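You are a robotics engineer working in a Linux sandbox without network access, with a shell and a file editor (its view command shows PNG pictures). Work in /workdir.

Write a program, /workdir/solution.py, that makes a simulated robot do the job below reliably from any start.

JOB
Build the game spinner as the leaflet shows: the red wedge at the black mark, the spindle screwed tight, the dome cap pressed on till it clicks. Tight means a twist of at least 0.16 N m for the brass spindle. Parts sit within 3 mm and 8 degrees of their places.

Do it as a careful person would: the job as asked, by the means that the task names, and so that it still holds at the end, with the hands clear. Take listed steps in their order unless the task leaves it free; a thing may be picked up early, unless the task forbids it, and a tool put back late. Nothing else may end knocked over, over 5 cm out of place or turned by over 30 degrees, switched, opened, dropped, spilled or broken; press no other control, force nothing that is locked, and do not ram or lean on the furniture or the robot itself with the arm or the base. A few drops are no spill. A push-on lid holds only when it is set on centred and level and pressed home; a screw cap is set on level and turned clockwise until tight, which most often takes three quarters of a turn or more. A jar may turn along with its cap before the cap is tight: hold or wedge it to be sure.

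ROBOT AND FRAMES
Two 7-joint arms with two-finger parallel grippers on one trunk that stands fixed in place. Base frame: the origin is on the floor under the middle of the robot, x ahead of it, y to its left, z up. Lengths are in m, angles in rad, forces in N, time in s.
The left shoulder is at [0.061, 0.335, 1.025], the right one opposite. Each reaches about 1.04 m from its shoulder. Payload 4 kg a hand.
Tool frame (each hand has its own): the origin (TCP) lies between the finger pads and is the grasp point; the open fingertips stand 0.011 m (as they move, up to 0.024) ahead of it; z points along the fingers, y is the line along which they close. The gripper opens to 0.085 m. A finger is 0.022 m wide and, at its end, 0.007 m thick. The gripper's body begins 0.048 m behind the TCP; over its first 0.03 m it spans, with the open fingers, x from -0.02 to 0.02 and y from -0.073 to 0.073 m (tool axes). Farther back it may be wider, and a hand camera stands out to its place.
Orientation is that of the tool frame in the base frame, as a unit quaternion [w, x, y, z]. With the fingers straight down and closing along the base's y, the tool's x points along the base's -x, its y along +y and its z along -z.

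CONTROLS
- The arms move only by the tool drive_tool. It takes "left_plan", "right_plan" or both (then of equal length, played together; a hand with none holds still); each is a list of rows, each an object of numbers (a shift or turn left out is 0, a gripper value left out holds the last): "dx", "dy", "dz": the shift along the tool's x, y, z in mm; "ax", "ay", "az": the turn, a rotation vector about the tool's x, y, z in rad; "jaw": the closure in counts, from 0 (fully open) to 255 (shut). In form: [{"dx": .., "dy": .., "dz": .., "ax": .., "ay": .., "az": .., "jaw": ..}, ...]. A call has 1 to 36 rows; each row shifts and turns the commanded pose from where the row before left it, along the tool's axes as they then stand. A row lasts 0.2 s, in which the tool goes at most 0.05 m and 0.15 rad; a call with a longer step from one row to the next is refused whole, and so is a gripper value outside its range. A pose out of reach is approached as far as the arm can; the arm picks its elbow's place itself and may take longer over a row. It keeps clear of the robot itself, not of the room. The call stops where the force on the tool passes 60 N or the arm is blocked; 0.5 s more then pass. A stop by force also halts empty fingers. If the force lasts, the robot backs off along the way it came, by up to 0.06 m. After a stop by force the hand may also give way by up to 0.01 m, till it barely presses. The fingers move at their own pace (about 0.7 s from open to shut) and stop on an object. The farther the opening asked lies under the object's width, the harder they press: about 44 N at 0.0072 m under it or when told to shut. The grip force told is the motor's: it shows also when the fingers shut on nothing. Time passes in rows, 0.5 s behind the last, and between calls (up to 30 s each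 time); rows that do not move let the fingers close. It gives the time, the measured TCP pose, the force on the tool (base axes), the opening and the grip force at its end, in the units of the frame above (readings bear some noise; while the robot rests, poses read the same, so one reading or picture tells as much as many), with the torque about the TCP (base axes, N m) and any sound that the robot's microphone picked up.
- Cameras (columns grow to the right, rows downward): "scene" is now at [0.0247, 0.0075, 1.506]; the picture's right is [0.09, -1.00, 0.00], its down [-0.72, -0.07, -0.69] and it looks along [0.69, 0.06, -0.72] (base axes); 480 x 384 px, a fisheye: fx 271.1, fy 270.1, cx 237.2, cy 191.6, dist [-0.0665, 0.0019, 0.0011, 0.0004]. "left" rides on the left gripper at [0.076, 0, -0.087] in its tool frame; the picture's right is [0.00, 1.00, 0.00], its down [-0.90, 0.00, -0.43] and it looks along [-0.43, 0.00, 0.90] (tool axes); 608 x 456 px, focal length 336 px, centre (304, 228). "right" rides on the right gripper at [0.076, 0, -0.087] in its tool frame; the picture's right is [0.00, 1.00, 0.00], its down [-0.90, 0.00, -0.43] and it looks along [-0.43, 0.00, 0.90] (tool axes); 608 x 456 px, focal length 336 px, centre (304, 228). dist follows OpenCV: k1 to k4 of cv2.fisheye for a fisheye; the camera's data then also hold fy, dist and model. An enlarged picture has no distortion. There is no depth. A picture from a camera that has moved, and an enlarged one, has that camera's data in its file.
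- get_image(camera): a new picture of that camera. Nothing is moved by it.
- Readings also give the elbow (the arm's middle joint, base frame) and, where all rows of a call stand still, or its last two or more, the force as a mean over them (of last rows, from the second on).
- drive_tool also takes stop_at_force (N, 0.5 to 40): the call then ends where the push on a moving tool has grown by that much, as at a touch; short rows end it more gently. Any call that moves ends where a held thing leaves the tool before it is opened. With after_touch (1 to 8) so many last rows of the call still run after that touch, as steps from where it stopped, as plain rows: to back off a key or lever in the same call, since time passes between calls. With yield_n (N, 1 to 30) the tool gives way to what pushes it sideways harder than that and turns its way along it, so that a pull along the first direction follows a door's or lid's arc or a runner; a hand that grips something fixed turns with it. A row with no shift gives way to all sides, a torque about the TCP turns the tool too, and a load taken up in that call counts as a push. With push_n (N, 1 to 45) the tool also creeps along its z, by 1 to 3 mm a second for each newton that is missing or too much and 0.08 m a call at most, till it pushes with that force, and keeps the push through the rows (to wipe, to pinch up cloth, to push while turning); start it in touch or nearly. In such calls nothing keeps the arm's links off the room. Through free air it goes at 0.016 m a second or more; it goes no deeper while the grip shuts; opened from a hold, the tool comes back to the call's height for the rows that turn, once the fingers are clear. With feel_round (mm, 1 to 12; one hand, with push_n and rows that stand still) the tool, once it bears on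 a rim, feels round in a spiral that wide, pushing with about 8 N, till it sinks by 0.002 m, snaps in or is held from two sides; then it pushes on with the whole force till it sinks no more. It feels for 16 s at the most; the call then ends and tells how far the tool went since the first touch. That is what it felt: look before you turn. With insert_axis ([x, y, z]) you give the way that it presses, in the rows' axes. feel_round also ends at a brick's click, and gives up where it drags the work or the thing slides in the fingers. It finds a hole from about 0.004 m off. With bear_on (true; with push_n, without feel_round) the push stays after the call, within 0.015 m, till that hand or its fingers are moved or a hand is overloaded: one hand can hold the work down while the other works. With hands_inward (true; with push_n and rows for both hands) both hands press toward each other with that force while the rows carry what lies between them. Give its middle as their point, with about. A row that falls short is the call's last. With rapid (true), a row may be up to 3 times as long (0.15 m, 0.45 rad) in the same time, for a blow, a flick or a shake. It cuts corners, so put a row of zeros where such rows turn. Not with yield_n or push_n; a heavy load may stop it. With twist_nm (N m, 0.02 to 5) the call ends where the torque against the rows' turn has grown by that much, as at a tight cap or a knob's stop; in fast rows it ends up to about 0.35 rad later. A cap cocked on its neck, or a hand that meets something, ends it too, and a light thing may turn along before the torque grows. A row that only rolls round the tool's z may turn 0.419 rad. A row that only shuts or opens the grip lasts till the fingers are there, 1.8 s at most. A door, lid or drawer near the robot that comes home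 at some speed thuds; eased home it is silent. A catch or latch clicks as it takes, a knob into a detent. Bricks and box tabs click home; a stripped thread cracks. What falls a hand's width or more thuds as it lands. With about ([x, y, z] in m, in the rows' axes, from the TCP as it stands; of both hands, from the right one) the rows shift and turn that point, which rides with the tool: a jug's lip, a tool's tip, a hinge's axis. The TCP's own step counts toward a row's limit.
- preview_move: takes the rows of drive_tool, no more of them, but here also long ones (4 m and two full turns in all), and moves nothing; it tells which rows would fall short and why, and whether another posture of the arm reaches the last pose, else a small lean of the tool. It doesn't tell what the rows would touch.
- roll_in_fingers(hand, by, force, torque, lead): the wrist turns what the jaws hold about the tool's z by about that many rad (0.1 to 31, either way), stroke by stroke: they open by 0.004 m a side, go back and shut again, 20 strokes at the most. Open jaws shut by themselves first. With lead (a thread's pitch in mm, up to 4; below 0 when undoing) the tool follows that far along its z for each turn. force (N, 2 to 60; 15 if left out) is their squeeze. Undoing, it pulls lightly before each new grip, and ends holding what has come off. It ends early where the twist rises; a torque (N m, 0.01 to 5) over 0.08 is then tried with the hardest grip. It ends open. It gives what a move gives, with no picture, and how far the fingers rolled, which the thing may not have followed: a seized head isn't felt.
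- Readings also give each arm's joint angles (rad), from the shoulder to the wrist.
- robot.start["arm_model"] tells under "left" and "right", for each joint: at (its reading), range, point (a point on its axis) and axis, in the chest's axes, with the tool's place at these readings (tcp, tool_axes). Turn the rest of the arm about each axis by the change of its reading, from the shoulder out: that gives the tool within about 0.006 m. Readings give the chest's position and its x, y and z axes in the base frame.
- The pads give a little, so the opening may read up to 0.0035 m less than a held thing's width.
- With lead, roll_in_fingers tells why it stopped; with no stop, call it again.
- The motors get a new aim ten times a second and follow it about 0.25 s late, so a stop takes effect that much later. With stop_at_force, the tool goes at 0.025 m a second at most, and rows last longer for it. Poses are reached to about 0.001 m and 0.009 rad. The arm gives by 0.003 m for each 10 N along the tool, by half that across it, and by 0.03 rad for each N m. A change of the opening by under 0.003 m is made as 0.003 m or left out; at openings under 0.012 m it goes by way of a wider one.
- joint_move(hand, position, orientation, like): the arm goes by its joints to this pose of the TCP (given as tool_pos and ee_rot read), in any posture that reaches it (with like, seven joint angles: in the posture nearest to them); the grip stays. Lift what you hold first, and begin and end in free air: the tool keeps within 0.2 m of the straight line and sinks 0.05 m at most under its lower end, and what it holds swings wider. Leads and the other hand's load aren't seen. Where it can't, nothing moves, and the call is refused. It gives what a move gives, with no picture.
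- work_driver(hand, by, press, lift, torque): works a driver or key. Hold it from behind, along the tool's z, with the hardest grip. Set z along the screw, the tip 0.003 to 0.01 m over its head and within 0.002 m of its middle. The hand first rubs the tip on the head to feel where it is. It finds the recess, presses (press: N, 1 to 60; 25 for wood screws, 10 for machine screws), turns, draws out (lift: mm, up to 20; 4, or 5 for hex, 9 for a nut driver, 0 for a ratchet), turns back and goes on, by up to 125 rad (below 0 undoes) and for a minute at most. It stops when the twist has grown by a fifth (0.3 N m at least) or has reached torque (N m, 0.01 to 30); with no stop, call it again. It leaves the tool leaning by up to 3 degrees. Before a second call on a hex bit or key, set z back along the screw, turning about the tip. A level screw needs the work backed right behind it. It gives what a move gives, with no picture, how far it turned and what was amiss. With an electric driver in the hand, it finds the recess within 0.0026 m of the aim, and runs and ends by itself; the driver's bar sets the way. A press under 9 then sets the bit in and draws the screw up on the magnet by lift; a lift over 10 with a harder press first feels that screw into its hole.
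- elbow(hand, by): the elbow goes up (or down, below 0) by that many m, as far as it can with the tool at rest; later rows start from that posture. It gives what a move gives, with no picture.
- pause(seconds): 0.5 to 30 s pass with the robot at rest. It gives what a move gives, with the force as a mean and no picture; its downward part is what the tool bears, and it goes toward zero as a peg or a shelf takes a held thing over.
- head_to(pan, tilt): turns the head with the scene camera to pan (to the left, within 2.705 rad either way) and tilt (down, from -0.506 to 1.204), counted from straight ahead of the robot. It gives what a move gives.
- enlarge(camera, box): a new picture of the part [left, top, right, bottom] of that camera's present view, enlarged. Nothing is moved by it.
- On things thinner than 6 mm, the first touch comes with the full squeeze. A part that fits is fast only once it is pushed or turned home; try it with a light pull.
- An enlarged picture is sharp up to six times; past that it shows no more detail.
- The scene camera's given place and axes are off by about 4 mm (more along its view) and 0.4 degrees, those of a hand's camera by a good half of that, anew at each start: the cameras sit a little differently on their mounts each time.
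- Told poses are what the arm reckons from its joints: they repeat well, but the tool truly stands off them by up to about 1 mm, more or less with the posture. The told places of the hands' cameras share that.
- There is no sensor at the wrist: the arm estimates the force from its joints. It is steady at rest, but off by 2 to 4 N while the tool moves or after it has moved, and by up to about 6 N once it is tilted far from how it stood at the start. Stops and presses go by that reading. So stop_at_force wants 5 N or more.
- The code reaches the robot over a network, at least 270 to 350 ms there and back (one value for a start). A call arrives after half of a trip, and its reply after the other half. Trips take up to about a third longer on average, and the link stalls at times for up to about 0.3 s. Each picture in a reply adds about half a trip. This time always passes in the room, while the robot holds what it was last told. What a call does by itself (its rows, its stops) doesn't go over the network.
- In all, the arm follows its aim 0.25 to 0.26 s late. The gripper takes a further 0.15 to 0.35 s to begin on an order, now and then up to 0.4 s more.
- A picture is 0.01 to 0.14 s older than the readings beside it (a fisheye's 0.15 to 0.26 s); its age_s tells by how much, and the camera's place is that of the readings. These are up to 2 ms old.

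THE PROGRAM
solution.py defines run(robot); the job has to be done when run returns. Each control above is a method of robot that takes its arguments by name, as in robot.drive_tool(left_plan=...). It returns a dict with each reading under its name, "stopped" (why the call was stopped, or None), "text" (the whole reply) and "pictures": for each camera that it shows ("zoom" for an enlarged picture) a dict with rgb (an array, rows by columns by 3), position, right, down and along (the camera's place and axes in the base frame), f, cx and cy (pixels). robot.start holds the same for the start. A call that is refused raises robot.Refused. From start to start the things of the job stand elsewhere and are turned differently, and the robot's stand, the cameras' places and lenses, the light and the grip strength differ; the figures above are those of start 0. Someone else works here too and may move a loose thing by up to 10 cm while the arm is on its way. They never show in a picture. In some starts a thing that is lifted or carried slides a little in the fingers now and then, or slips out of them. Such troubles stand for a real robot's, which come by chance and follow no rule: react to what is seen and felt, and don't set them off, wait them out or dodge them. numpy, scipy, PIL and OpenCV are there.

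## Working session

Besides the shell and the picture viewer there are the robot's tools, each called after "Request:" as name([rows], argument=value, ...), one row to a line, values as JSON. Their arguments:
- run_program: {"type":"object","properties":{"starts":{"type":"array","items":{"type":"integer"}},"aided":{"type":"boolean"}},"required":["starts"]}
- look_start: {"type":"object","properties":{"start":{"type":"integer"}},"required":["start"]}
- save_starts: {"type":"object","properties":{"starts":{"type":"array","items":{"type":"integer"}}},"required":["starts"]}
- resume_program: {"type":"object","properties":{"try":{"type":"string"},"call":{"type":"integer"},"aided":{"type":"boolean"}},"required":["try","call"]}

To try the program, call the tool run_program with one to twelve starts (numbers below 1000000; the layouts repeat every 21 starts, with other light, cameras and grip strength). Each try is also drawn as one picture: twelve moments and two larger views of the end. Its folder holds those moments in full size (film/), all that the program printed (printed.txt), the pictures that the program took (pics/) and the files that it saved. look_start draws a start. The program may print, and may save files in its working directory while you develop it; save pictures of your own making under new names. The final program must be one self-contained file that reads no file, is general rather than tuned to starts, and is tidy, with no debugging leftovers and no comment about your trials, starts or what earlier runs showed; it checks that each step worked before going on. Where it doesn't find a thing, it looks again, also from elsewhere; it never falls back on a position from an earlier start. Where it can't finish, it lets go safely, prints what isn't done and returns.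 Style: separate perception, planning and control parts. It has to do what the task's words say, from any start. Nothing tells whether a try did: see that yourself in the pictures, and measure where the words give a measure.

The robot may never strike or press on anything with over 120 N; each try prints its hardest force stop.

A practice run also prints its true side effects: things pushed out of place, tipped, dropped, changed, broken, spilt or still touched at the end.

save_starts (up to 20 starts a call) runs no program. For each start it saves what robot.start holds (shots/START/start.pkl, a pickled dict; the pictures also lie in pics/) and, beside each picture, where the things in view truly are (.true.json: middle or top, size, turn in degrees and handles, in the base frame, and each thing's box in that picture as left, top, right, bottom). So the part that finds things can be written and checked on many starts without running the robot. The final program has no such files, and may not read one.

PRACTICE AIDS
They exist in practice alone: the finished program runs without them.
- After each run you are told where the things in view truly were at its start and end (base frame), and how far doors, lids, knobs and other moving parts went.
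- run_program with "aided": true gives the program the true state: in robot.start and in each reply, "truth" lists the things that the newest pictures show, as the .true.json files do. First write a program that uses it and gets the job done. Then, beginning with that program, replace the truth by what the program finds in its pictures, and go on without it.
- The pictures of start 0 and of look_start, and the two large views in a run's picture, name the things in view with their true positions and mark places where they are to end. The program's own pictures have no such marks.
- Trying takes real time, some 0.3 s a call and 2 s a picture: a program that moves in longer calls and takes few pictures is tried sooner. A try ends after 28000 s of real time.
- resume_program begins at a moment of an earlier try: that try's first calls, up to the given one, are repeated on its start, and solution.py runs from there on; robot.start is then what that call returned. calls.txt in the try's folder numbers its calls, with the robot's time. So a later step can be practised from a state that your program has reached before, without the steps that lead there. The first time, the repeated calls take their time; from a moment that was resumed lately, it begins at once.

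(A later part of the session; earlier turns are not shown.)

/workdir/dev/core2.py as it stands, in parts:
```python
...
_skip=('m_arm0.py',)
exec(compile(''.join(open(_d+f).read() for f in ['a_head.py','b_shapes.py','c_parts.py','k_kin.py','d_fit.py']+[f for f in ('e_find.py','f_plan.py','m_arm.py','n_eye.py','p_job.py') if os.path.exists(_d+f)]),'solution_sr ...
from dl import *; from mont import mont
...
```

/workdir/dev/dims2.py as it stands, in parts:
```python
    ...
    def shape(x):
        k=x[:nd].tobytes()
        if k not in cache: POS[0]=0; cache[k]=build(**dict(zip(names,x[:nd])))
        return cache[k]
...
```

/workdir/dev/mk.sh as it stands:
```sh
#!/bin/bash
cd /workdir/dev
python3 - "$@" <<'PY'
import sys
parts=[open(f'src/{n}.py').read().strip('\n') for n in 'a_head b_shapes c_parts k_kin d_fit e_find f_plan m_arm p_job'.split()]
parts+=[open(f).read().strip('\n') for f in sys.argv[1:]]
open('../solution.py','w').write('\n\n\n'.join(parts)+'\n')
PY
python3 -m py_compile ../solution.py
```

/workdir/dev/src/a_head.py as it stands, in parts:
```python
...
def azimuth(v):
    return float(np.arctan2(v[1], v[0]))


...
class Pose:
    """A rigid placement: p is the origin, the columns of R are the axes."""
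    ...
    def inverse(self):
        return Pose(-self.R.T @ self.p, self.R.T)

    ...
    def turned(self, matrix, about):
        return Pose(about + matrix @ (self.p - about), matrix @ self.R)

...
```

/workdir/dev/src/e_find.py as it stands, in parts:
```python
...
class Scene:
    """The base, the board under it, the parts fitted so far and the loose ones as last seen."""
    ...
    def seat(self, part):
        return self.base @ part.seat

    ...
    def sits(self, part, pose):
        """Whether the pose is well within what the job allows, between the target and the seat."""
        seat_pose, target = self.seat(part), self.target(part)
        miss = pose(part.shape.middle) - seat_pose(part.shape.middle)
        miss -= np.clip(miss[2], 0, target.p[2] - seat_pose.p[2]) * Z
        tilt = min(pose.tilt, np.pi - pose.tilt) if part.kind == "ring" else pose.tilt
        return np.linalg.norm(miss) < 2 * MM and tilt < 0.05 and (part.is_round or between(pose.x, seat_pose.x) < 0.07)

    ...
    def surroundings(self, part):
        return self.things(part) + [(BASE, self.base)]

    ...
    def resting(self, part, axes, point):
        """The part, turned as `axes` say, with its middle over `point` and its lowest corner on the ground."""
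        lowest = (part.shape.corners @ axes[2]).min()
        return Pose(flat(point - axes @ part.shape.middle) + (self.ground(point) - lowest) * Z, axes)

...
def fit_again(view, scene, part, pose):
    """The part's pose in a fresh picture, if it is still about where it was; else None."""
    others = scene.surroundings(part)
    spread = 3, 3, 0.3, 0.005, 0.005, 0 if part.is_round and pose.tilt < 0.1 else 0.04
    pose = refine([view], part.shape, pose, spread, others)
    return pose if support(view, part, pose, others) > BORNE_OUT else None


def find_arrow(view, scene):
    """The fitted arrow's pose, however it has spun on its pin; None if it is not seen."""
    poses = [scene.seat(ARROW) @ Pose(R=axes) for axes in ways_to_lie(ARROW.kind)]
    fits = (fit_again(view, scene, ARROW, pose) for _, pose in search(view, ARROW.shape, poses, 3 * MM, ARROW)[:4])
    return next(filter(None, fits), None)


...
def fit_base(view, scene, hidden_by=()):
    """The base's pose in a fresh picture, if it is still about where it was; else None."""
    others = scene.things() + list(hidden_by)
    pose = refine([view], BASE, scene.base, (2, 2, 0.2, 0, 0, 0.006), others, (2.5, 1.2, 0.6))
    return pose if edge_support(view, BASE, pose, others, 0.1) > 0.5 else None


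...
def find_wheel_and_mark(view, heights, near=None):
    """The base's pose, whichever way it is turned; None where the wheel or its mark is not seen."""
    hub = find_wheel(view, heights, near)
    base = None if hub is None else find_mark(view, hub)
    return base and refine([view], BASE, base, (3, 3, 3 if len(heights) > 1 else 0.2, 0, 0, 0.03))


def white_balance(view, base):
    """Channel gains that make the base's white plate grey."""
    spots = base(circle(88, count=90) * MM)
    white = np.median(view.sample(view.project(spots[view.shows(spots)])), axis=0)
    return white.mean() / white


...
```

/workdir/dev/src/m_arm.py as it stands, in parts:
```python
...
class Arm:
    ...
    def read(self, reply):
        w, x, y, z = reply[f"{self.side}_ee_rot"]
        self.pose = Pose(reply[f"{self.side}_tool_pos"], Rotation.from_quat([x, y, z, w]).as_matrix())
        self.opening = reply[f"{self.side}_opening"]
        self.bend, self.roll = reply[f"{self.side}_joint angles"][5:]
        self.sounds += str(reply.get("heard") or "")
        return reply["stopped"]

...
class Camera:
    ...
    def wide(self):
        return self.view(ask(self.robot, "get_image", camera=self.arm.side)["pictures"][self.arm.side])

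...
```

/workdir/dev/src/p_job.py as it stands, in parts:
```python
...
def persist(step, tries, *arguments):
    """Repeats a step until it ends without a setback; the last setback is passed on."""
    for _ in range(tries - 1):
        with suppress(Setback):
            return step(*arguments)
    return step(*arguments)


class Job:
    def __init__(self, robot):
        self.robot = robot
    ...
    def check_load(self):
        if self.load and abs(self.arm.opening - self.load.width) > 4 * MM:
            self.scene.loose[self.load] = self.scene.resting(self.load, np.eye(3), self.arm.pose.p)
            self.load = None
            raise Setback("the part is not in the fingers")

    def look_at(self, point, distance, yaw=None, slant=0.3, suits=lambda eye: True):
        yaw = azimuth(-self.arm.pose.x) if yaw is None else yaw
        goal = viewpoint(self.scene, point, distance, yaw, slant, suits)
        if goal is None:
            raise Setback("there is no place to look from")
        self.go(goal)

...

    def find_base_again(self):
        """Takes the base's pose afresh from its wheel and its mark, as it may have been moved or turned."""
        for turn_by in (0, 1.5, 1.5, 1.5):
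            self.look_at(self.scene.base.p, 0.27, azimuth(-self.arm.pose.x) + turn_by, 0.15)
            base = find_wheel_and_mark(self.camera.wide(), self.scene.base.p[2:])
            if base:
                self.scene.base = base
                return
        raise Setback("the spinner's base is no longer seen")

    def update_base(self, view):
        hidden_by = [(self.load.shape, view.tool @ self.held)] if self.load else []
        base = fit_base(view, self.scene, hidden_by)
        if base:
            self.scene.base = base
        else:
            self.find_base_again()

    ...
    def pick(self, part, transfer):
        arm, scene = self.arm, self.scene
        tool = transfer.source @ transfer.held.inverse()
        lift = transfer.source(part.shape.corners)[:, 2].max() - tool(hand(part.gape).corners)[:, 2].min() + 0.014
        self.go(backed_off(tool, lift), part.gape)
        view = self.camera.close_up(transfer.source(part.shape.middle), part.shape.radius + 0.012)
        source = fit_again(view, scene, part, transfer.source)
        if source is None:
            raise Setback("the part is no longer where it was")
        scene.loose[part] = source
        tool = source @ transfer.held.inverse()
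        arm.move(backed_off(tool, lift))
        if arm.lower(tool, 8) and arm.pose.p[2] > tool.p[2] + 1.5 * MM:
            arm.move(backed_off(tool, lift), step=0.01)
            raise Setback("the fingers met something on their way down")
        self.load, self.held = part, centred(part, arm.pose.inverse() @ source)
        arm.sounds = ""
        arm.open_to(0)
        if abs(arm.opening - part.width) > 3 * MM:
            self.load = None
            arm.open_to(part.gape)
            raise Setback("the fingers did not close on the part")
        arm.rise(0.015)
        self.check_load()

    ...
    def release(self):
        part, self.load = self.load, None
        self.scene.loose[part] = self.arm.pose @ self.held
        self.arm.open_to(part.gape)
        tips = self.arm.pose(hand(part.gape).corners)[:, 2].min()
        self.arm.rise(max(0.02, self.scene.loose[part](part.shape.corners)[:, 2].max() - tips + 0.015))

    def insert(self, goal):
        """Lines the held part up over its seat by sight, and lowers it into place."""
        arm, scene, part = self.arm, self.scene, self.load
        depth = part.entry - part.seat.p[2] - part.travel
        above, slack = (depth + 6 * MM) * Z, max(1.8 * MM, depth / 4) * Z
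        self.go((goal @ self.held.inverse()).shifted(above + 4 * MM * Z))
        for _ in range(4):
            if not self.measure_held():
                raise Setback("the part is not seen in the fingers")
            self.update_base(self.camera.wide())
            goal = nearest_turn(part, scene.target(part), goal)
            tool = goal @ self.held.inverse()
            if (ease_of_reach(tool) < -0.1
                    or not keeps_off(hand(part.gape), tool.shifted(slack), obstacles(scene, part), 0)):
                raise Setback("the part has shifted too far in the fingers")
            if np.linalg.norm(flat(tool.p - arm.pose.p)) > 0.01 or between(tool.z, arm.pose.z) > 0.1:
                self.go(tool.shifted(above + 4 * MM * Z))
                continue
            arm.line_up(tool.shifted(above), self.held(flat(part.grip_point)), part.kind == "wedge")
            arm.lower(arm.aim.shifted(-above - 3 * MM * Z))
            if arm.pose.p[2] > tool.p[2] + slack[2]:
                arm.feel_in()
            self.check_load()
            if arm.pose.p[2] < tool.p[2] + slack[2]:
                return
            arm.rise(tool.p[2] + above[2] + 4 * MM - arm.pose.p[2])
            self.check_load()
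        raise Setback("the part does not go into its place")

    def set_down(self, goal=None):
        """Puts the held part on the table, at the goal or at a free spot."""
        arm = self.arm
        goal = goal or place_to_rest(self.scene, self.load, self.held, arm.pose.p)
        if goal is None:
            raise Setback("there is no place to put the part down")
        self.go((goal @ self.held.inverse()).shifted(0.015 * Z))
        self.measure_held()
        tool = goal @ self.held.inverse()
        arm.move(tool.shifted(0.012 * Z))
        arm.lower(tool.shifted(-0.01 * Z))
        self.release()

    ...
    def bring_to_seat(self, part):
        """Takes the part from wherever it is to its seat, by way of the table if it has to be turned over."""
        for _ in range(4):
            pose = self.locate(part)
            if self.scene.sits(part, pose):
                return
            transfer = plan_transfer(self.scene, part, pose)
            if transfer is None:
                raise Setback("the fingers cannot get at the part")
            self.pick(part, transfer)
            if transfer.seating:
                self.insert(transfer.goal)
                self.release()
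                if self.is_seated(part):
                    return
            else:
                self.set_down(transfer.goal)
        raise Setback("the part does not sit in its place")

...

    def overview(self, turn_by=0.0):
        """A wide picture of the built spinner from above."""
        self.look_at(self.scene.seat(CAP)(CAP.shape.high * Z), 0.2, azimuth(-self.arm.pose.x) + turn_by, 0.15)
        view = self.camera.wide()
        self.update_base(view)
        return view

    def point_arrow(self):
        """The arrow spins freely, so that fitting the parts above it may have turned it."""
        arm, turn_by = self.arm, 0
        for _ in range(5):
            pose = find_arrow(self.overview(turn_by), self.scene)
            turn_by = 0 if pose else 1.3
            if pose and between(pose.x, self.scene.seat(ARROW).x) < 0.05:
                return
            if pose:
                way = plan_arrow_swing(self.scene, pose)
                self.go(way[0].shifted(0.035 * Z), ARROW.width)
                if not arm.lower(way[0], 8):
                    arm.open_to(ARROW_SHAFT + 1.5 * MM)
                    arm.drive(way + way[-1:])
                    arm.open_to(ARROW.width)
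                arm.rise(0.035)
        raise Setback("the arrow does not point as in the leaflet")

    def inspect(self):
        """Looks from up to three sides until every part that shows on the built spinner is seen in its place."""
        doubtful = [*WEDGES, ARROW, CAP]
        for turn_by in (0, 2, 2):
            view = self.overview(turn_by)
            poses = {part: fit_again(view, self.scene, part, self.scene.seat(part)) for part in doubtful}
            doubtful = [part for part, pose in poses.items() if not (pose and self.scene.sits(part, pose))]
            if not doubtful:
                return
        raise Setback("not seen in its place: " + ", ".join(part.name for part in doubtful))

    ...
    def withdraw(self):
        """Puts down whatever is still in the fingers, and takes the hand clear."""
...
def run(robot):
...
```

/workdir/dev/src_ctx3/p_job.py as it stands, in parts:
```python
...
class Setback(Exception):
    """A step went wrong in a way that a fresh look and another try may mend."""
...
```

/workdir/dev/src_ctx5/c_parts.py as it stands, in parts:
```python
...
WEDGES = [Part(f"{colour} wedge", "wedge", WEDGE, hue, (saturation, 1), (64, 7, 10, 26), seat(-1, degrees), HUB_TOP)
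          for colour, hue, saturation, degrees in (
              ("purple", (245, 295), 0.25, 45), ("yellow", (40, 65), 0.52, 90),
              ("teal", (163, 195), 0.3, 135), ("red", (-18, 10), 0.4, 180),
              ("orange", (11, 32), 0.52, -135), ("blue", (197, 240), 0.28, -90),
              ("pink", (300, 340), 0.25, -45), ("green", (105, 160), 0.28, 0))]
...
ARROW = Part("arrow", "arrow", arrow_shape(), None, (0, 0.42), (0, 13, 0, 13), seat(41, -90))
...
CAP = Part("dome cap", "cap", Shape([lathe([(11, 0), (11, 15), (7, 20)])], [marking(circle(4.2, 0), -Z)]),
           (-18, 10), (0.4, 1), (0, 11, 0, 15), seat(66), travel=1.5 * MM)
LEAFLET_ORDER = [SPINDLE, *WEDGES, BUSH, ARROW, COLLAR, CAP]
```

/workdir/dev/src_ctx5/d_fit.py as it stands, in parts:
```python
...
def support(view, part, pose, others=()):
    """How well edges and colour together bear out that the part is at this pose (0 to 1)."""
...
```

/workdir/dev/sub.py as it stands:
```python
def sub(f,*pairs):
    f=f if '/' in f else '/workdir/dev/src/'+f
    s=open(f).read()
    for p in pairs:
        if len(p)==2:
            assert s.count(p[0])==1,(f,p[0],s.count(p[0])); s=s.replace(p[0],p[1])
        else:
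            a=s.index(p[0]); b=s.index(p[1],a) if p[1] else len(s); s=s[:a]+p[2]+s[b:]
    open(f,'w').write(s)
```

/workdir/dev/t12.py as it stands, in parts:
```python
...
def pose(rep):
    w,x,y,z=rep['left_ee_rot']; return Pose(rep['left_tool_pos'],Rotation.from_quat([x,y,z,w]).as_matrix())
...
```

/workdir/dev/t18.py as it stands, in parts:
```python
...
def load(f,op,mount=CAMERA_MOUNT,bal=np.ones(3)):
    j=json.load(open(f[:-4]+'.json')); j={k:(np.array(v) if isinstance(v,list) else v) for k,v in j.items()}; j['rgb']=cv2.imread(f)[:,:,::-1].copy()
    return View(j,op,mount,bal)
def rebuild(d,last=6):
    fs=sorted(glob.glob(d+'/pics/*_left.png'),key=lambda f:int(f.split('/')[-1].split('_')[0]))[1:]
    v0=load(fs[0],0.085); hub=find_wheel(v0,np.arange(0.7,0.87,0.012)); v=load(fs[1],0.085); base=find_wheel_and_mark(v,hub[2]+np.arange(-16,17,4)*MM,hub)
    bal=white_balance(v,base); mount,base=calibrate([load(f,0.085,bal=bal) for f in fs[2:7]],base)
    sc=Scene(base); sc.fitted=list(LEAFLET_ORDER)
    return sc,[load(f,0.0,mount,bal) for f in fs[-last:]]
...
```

```bash
cd /workdir/dev; cat > _e.py <<'EOF'
from sub import sub
sub('p_job.py',
('''        with suppress(Setback):
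            return step(*arguments)
    return step(*arguments)
''','''        try:
            return step(*arguments)
        except Setback as setback:
            print(f"Trying again: {setback}.")
    return step(*arguments)
'''),
('''            self.scene.loose[self.load] = self.scene.resting(self.load, np.eye(3), self.arm.pose.p)
            self.load = None
            raise Setback("the part is not in the fingers")
''','''            part, self.load = self.load, None
            self.scene.loose[part] = self.scene.resting(part, np.eye(3), self.arm.pose.p)
            raise Setback(f"the {part.name} has left the fingers")
'''),
('"the part is no longer where it was"','f"the {part.name} is no longer where it was"'),
('"the fingers did not close on the part"','f"the fingers did not close on the {part.name}"'),
('"the fingers met something on their way down"','f"the fingers met something on their way down to the {part.name}"'),
('"the part is not seen in the fingers"','f"the {part.name} is not seen in the fingers"'),
('"the part has shifted too far in the fingers"','f"the {part.name} has shifted too far in the fingers"'),
('"the part does not go into its place"','f"the {part.name} does not go into its place"'),
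('"there is no place to put the part down"','f"there is no place to put the {self.load.name} down"'),
('"the fingers cannot get at the part"','f"the fingers cannot get at the {part.name}"'),
('"the part does not sit in its place"','f"the {part.name} does not sit in its place"'),
('''    def overview(self, turn_by=0.0):
        """A wide picture of the built spinner from above."""
        self.look_at(self.scene.seat(CAP)(CAP.shape.high * Z), 0.2, azimuth(-self.arm.pose.x) + turn_by, 0.15)
''','''    def overview(self, turn_by, slant=0.15):
        """A wide picture of the built spinner."""
        self.look_at(self.scene.seat(CAP)(CAP.shape.high * Z), 0.2, azimuth(-self.arm.pose.x) + turn_by, slant)
'''),
('''        """Looks from up to three sides until every part that shows on the built spinner is seen in its place."""
        doubtful = [*WEDGES, ARROW, CAP]
        for turn_by in (0, 2, 2):
            view = self.overview(turn_by)
''','''        """Looks from above, then in under the arrow, until every part that shows is seen in its place."""
        doubtful = [*WEDGES, ARROW, CAP]
        for turn_by, slant in ((0, 0.15), (2, 0.5), (2, 0.5)):
            view = self.overview(turn_by, slant)
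'''))
EOF
python3 _e.py; cat > _v.py <<'EOF'
from t18 import *
d='/workdir/runs/025_start99'; sc,vs=rebuild(d); sc.base=fit_base(vs[0],sc)
fs=sorted(glob.glob(d+'/pics/*_left.png'),key=lambda f:int(f.split('/')[-1].split('_')[0]))[1:]
bal=white_balance(load(fs[1],0.085),sc.base); S=lambda p:'Pose(%r,%r)'%(p.p.tolist(),p.R.tolist())
t='''def run(robot):
    robot.start.setdefault("pictures", {})
    if "left" not in robot.start["pictures"]: robot.start["pictures"]["left"] = robot.get_image(camera="left")["pictures"]["left"]
    job = Job(robot); job.arm.gape = job.arm.opening
    scene = job.scene = Scene(%s); scene.fitted = list(LEAFLET_ORDER)
    job.camera.mount, job.camera.balance = %s, np.array(%r)
    for k in range(7):
        v = job.overview(0.9, 0.5); o = []
        for p in (WEDGES[1], WEDGES[5], ARROW, CAP):
            q = fit_again(v, scene, p, scene.seat(p)); o.append((round(support(v, p, q, scene.surroundings(p)), 2), bool(scene.sits(p, q))) if q else None)
        print(round(azimuth(-job.arm.pose.x), 1), o)
    persist(job.inspect, 2); print('inspected'); job.withdraw()
'''%(S(sc.base),S(vs[0].tool.inverse()@vs[0].camera),bal.tolist())
open('_res.py','w').write(t)
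EOF
python3 _v.py; ./mk.sh _res.py
```

```text
(no output)
```

Request:
resume_program(try="025_start99", call=393)

```text
start 99: the program crashed; ended at 1019 s after 6 calls; force stops 0; side effects: none; picture: runs/026_start99/film.png
truly, at the start (base frame, m): spinner base middle [0.645, 0.37, 0.783], turned -90.0 degrees; red game wedge middle [0.637, 0.542, 0.774], turned -90.0 degrees; teal game wedge middle [0.742, 0.198, 0.774], turned -90.0 degrees; yellow game wedge middle [0.637, 0.102, 0.774], turned -90.0 degrees; purple game wedge middle [0.742, 0.638, 0.774], turned -90.0 degrees; green game wedge middle [0.742, 0.102, 0.774], turned -90.0 degrees; pink game wedge middle [0.637, 0.198, 0.774], turned -90.0 degrees; blue game wedge middle [0.742, 0.542, 0.774], turned -90.0 degrees; orange game wedge middle [0.637, 0.638, 0.774], turned -90.0 degrees; nylon bush middle [0.53, 0.171, 0.766], turned -90.0 degrees; spinner arrow middle [0.53, 0.592, 0.767], turned -90.0 degrees; top collar middle [0.439, 0.256, 0.754], turned -75.0 degrees; brass spindle middle [0.44, 0.189, 0.763], turned 42.0 degrees; dome cap middle [0.53, 0.079, 0.771], turned -90.0 degrees; spinner board middle [0.64, 0.37, 0.755], turned -90.0 degrees
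truly, at the end (base frame, m): spinner base middle [0.645, 0.37, 0.783], turned -90.0 degrees; red game wedge middle [0.598, 0.37, 0.796], turned 90.0 degrees; teal game wedge middle [0.615, 0.412, 0.796], turned 45.0 degrees; yellow game wedge middle [0.656, 0.427, 0.796], turned 0.0 degrees; purple game wedge middle [0.697, 0.411, 0.796], turned -45.0 degrees; green game wedge middle [0.713, 0.37, 0.796], turned -90.0 degrees; pink game wedge middle [0.697, 0.329, 0.796], turned -135.0 degrees; blue game wedge middle [0.655, 0.312, 0.796], turned 180.0 degrees; orange game wedge middle [0.615, 0.329, 0.796], turned 135.0 degrees; nylon bush middle [0.656, 0.37, 0.82], turned 93.0 degrees; spinner arrow middle [0.656, 0.369, 0.831], turned -91.0 degrees; top collar middle [0.656, 0.37, 0.842], turned -61.0 degrees; brass spindle middle [0.655, 0.37, 0.825], turned -106.0 degrees; dome cap middle [0.655, 0.37, 0.86], turned -46.0 degrees; spinner board middle [0.64, 0.37, 0.755], turned -90.0 degrees; spinner leaflet middle [0.934, 0.37, 0.883], turned -90.0 degrees
1.9 [(0.79, True), None, (0.81, True), (0.74, True)]
2.9 [(0.71, True), (0.68, True), (0.65, True), (0.7, True)]
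Traceback (most recent call last):
  File "solution.py", line 1746, in run
    v = job.overview(0.9, 0.5); o = []
  File "solution.py", line 1674, in overview
    self.update_base(view)
    ~~~~~~~~~~~~~~~~^^^^^^
  File "solution.py", line 1498, in update_base
    self.find_base_again()
    ~~~~~~~~~~~~~~~~~~~~^^
  File "solution.py", line 1485, in find_base_again
    self.look_at(self.scene.base.p, 0.27, azimuth(-self.arm.pose.x) + turn_by, 0.15)
    ~~~~~~~~~~~~^^^^^^^^^^^^^^^^^^^^^^^^^^^^^^^^^^^^^^^^^^^^^^^^^^^^^^^^^^^^^^^^^^^^
  File "solution.py", line 1370, in look_at
    raise Setback("there is no place to look from")
<run_path>.Setback: there is no place to look from
```

```bash
cd /workdir/dev; cat > _e.py <<'EOF'
from sub import sub
sub('p_job.py',
('    def find_base_again(self):','    def update_base','''    def overview(self, turn_by, slant=0.15):
        """A wide picture of the whole wheel, aimed at the top of the finished spinner."""
        self.look_at(self.scene.seat(CAP)(CAP.shape.high * Z), 0.2, azimuth(-self.arm.pose.x) + turn_by, slant)
        return self.camera.wide()

    def find_base_again(self):
        """Takes the base's pose afresh from its wheel and its mark, as it may have been moved or turned."""
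        for turn_by in (0, 1.5, 1.5, 1.5):
            base = find_wheel_and_mark(self.overview(turn_by), self.scene.base.p[2:])
            if base:
                self.scene.base = base
                return
        raise Setback("the spinner's base is no longer seen")

'''),
('''    def overview(self, turn_by, slant=0.15):
        """A wide picture of the built spinner."""''','    def point_arrow',''),
('''            pose = find_arrow(self.overview(turn_by), self.scene)
''','''            view = self.overview(turn_by)
            self.update_base(view)
            pose = find_arrow(view, self.scene)
'''),
('''            view = self.overview(turn_by, slant)
''','''            view = self.overview(turn_by, slant)
            self.update_base(view)
'''))
s=open('_res.py').read()
s=s.replace("v = job.overview(0.9, 0.5); o = []","v = job.overview(0.9, 0.5); o = [fit_base(v, scene) is not None]; job.update_base(v)")
s=s.replace("    persist(job.inspect","    for k in range(4):\n        job.overview(1.5); job.find_base_again(); print((scene.base.p * 1e3).round(1), round(np.degrees(scene.base.yaw), 2))\n    job.point_arrow(); persist(job.inspect")
open('_res.py','w').write(s)
EOF
python3 _e.py; ./mk.sh _res.py
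```

```text
(no output)
```

Request:
resume_program(try="025_start99", call=393)

```text
start 99: the program ran to its end; ended at 1097 s after 45 calls; force stops 0; side effects: none; picture: runs/027_start99/film.png
truly, at the start (base frame, m): spinner base middle [0.645, 0.37, 0.783], turned -90.0 degrees; red game wedge middle [0.637, 0.542, 0.774], turned -90.0 degrees; teal game wedge middle [0.742, 0.198, 0.774], turned -90.0 degrees; yellow game wedge middle [0.637, 0.102, 0.774], turned -90.0 degrees; purple game wedge middle [0.742, 0.638, 0.774], turned -90.0 degrees; green game wedge middle [0.742, 0.102, 0.774], turned -90.0 degrees; pink game wedge middle [0.637, 0.198, 0.774], turned -90.0 degrees; blue game wedge middle [0.742, 0.542, 0.774], turned -90.0 degrees; orange game wedge middle [0.637, 0.638, 0.774], turned -90.0 degrees; nylon bush middle [0.53, 0.171, 0.766], turned -90.0 degrees; spinner arrow middle [0.53, 0.592, 0.767], turned -90.0 degrees; top collar middle [0.439, 0.256, 0.754], turned -75.0 degrees; brass spindle middle [0.44, 0.189, 0.763], turned 42.0 degrees; dome cap middle [0.53, 0.079, 0.771], turned -90.0 degrees; spinner board middle [0.64, 0.37, 0.755], turned -90.0 degrees
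truly, at the end (base frame, m): spinner base middle [0.645, 0.37, 0.783], turned -90.0 degrees; red game wedge middle [0.598, 0.37, 0.796], turned 90.0 degrees; teal game wedge middle [0.615, 0.412, 0.796], turned 45.0 degrees; yellow game wedge middle [0.656, 0.427, 0.796], turned 0.0 degrees; purple game wedge middle [0.697, 0.411, 0.796], turned -45.0 degrees; green game wedge middle [0.713, 0.37, 0.796], turned -90.0 degrees; pink game wedge middle [0.697, 0.329, 0.796], turned -135.0 degrees; blue game wedge middle [0.655, 0.312, 0.796], turned 180.0 degrees; orange game wedge middle [0.615, 0.329, 0.796], turned 135.0 degrees; nylon bush middle [0.656, 0.37, 0.82], turned 93.0 degrees; spinner arrow middle [0.656, 0.369, 0.831], turned -91.0 degrees; top collar middle [0.656, 0.37, 0.842], turned -61.0 degrees; brass spindle middle [0.655, 0.37, 0.825], turned -106.0 degrees; dome cap middle [0.655, 0.37, 0.86], turned -46.0 degrees; spinner board middle [0.64, 0.37, 0.755], turned -90.0 degrees; spinner leaflet middle [0.934, 0.37, 0.883], turned -90.0 degrees
2.0 [True, (0.71, True), (0.73, True), (0.8, True), (0.71, True)]
2.9 [True, (0.66, True), (0.73, True), (0.61, True), (0.64, True)]
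-2.5 [True, (0.84, True), (0.67, True), (0.69, True), (0.55, True)]
-1.6 [True, None, None, (0.78, True), (0.63, True)]
-0.7 [False, (0.61, True), (0.77, True), (0.69, True), (0.74, True)]
0.4 [True, (0.63, True), (0.69, True), (0.64, True), (0.76, True)]
1.3 [True, (0.85, True), None, (0.82, True), (0.77, True)]
[655.6 370.2 783.8] 0.1
[656.1 369.8 783.8] 0.16
[656.1 370.5 783.7] 0.2
[655.7 370.2 783.7] 0.21
inspected
```

```bash
cd /workdir/dev; ./mk.sh; python3 lint.py; cp ../solution.py final_v2.py; md5sum ../solution.py; tail -12 ../solution.py
```

```text
unused def run
triple blanks 0 lines 1736
961f0229c9ee4eca5624c2cc2febfbbb  ../solution.py

def run(robot):
    job = Job(robot)
    to_do = job.steps()
    try:
        while to_do:
            persist(*to_do[0][1:])
            to_do.pop(0)
    except Setback as setback:
        print(f"Stopped: {setback}. Not done: {', '.join(step[0] for step in to_do)}.")
    finally:
        job.withdraw()
```

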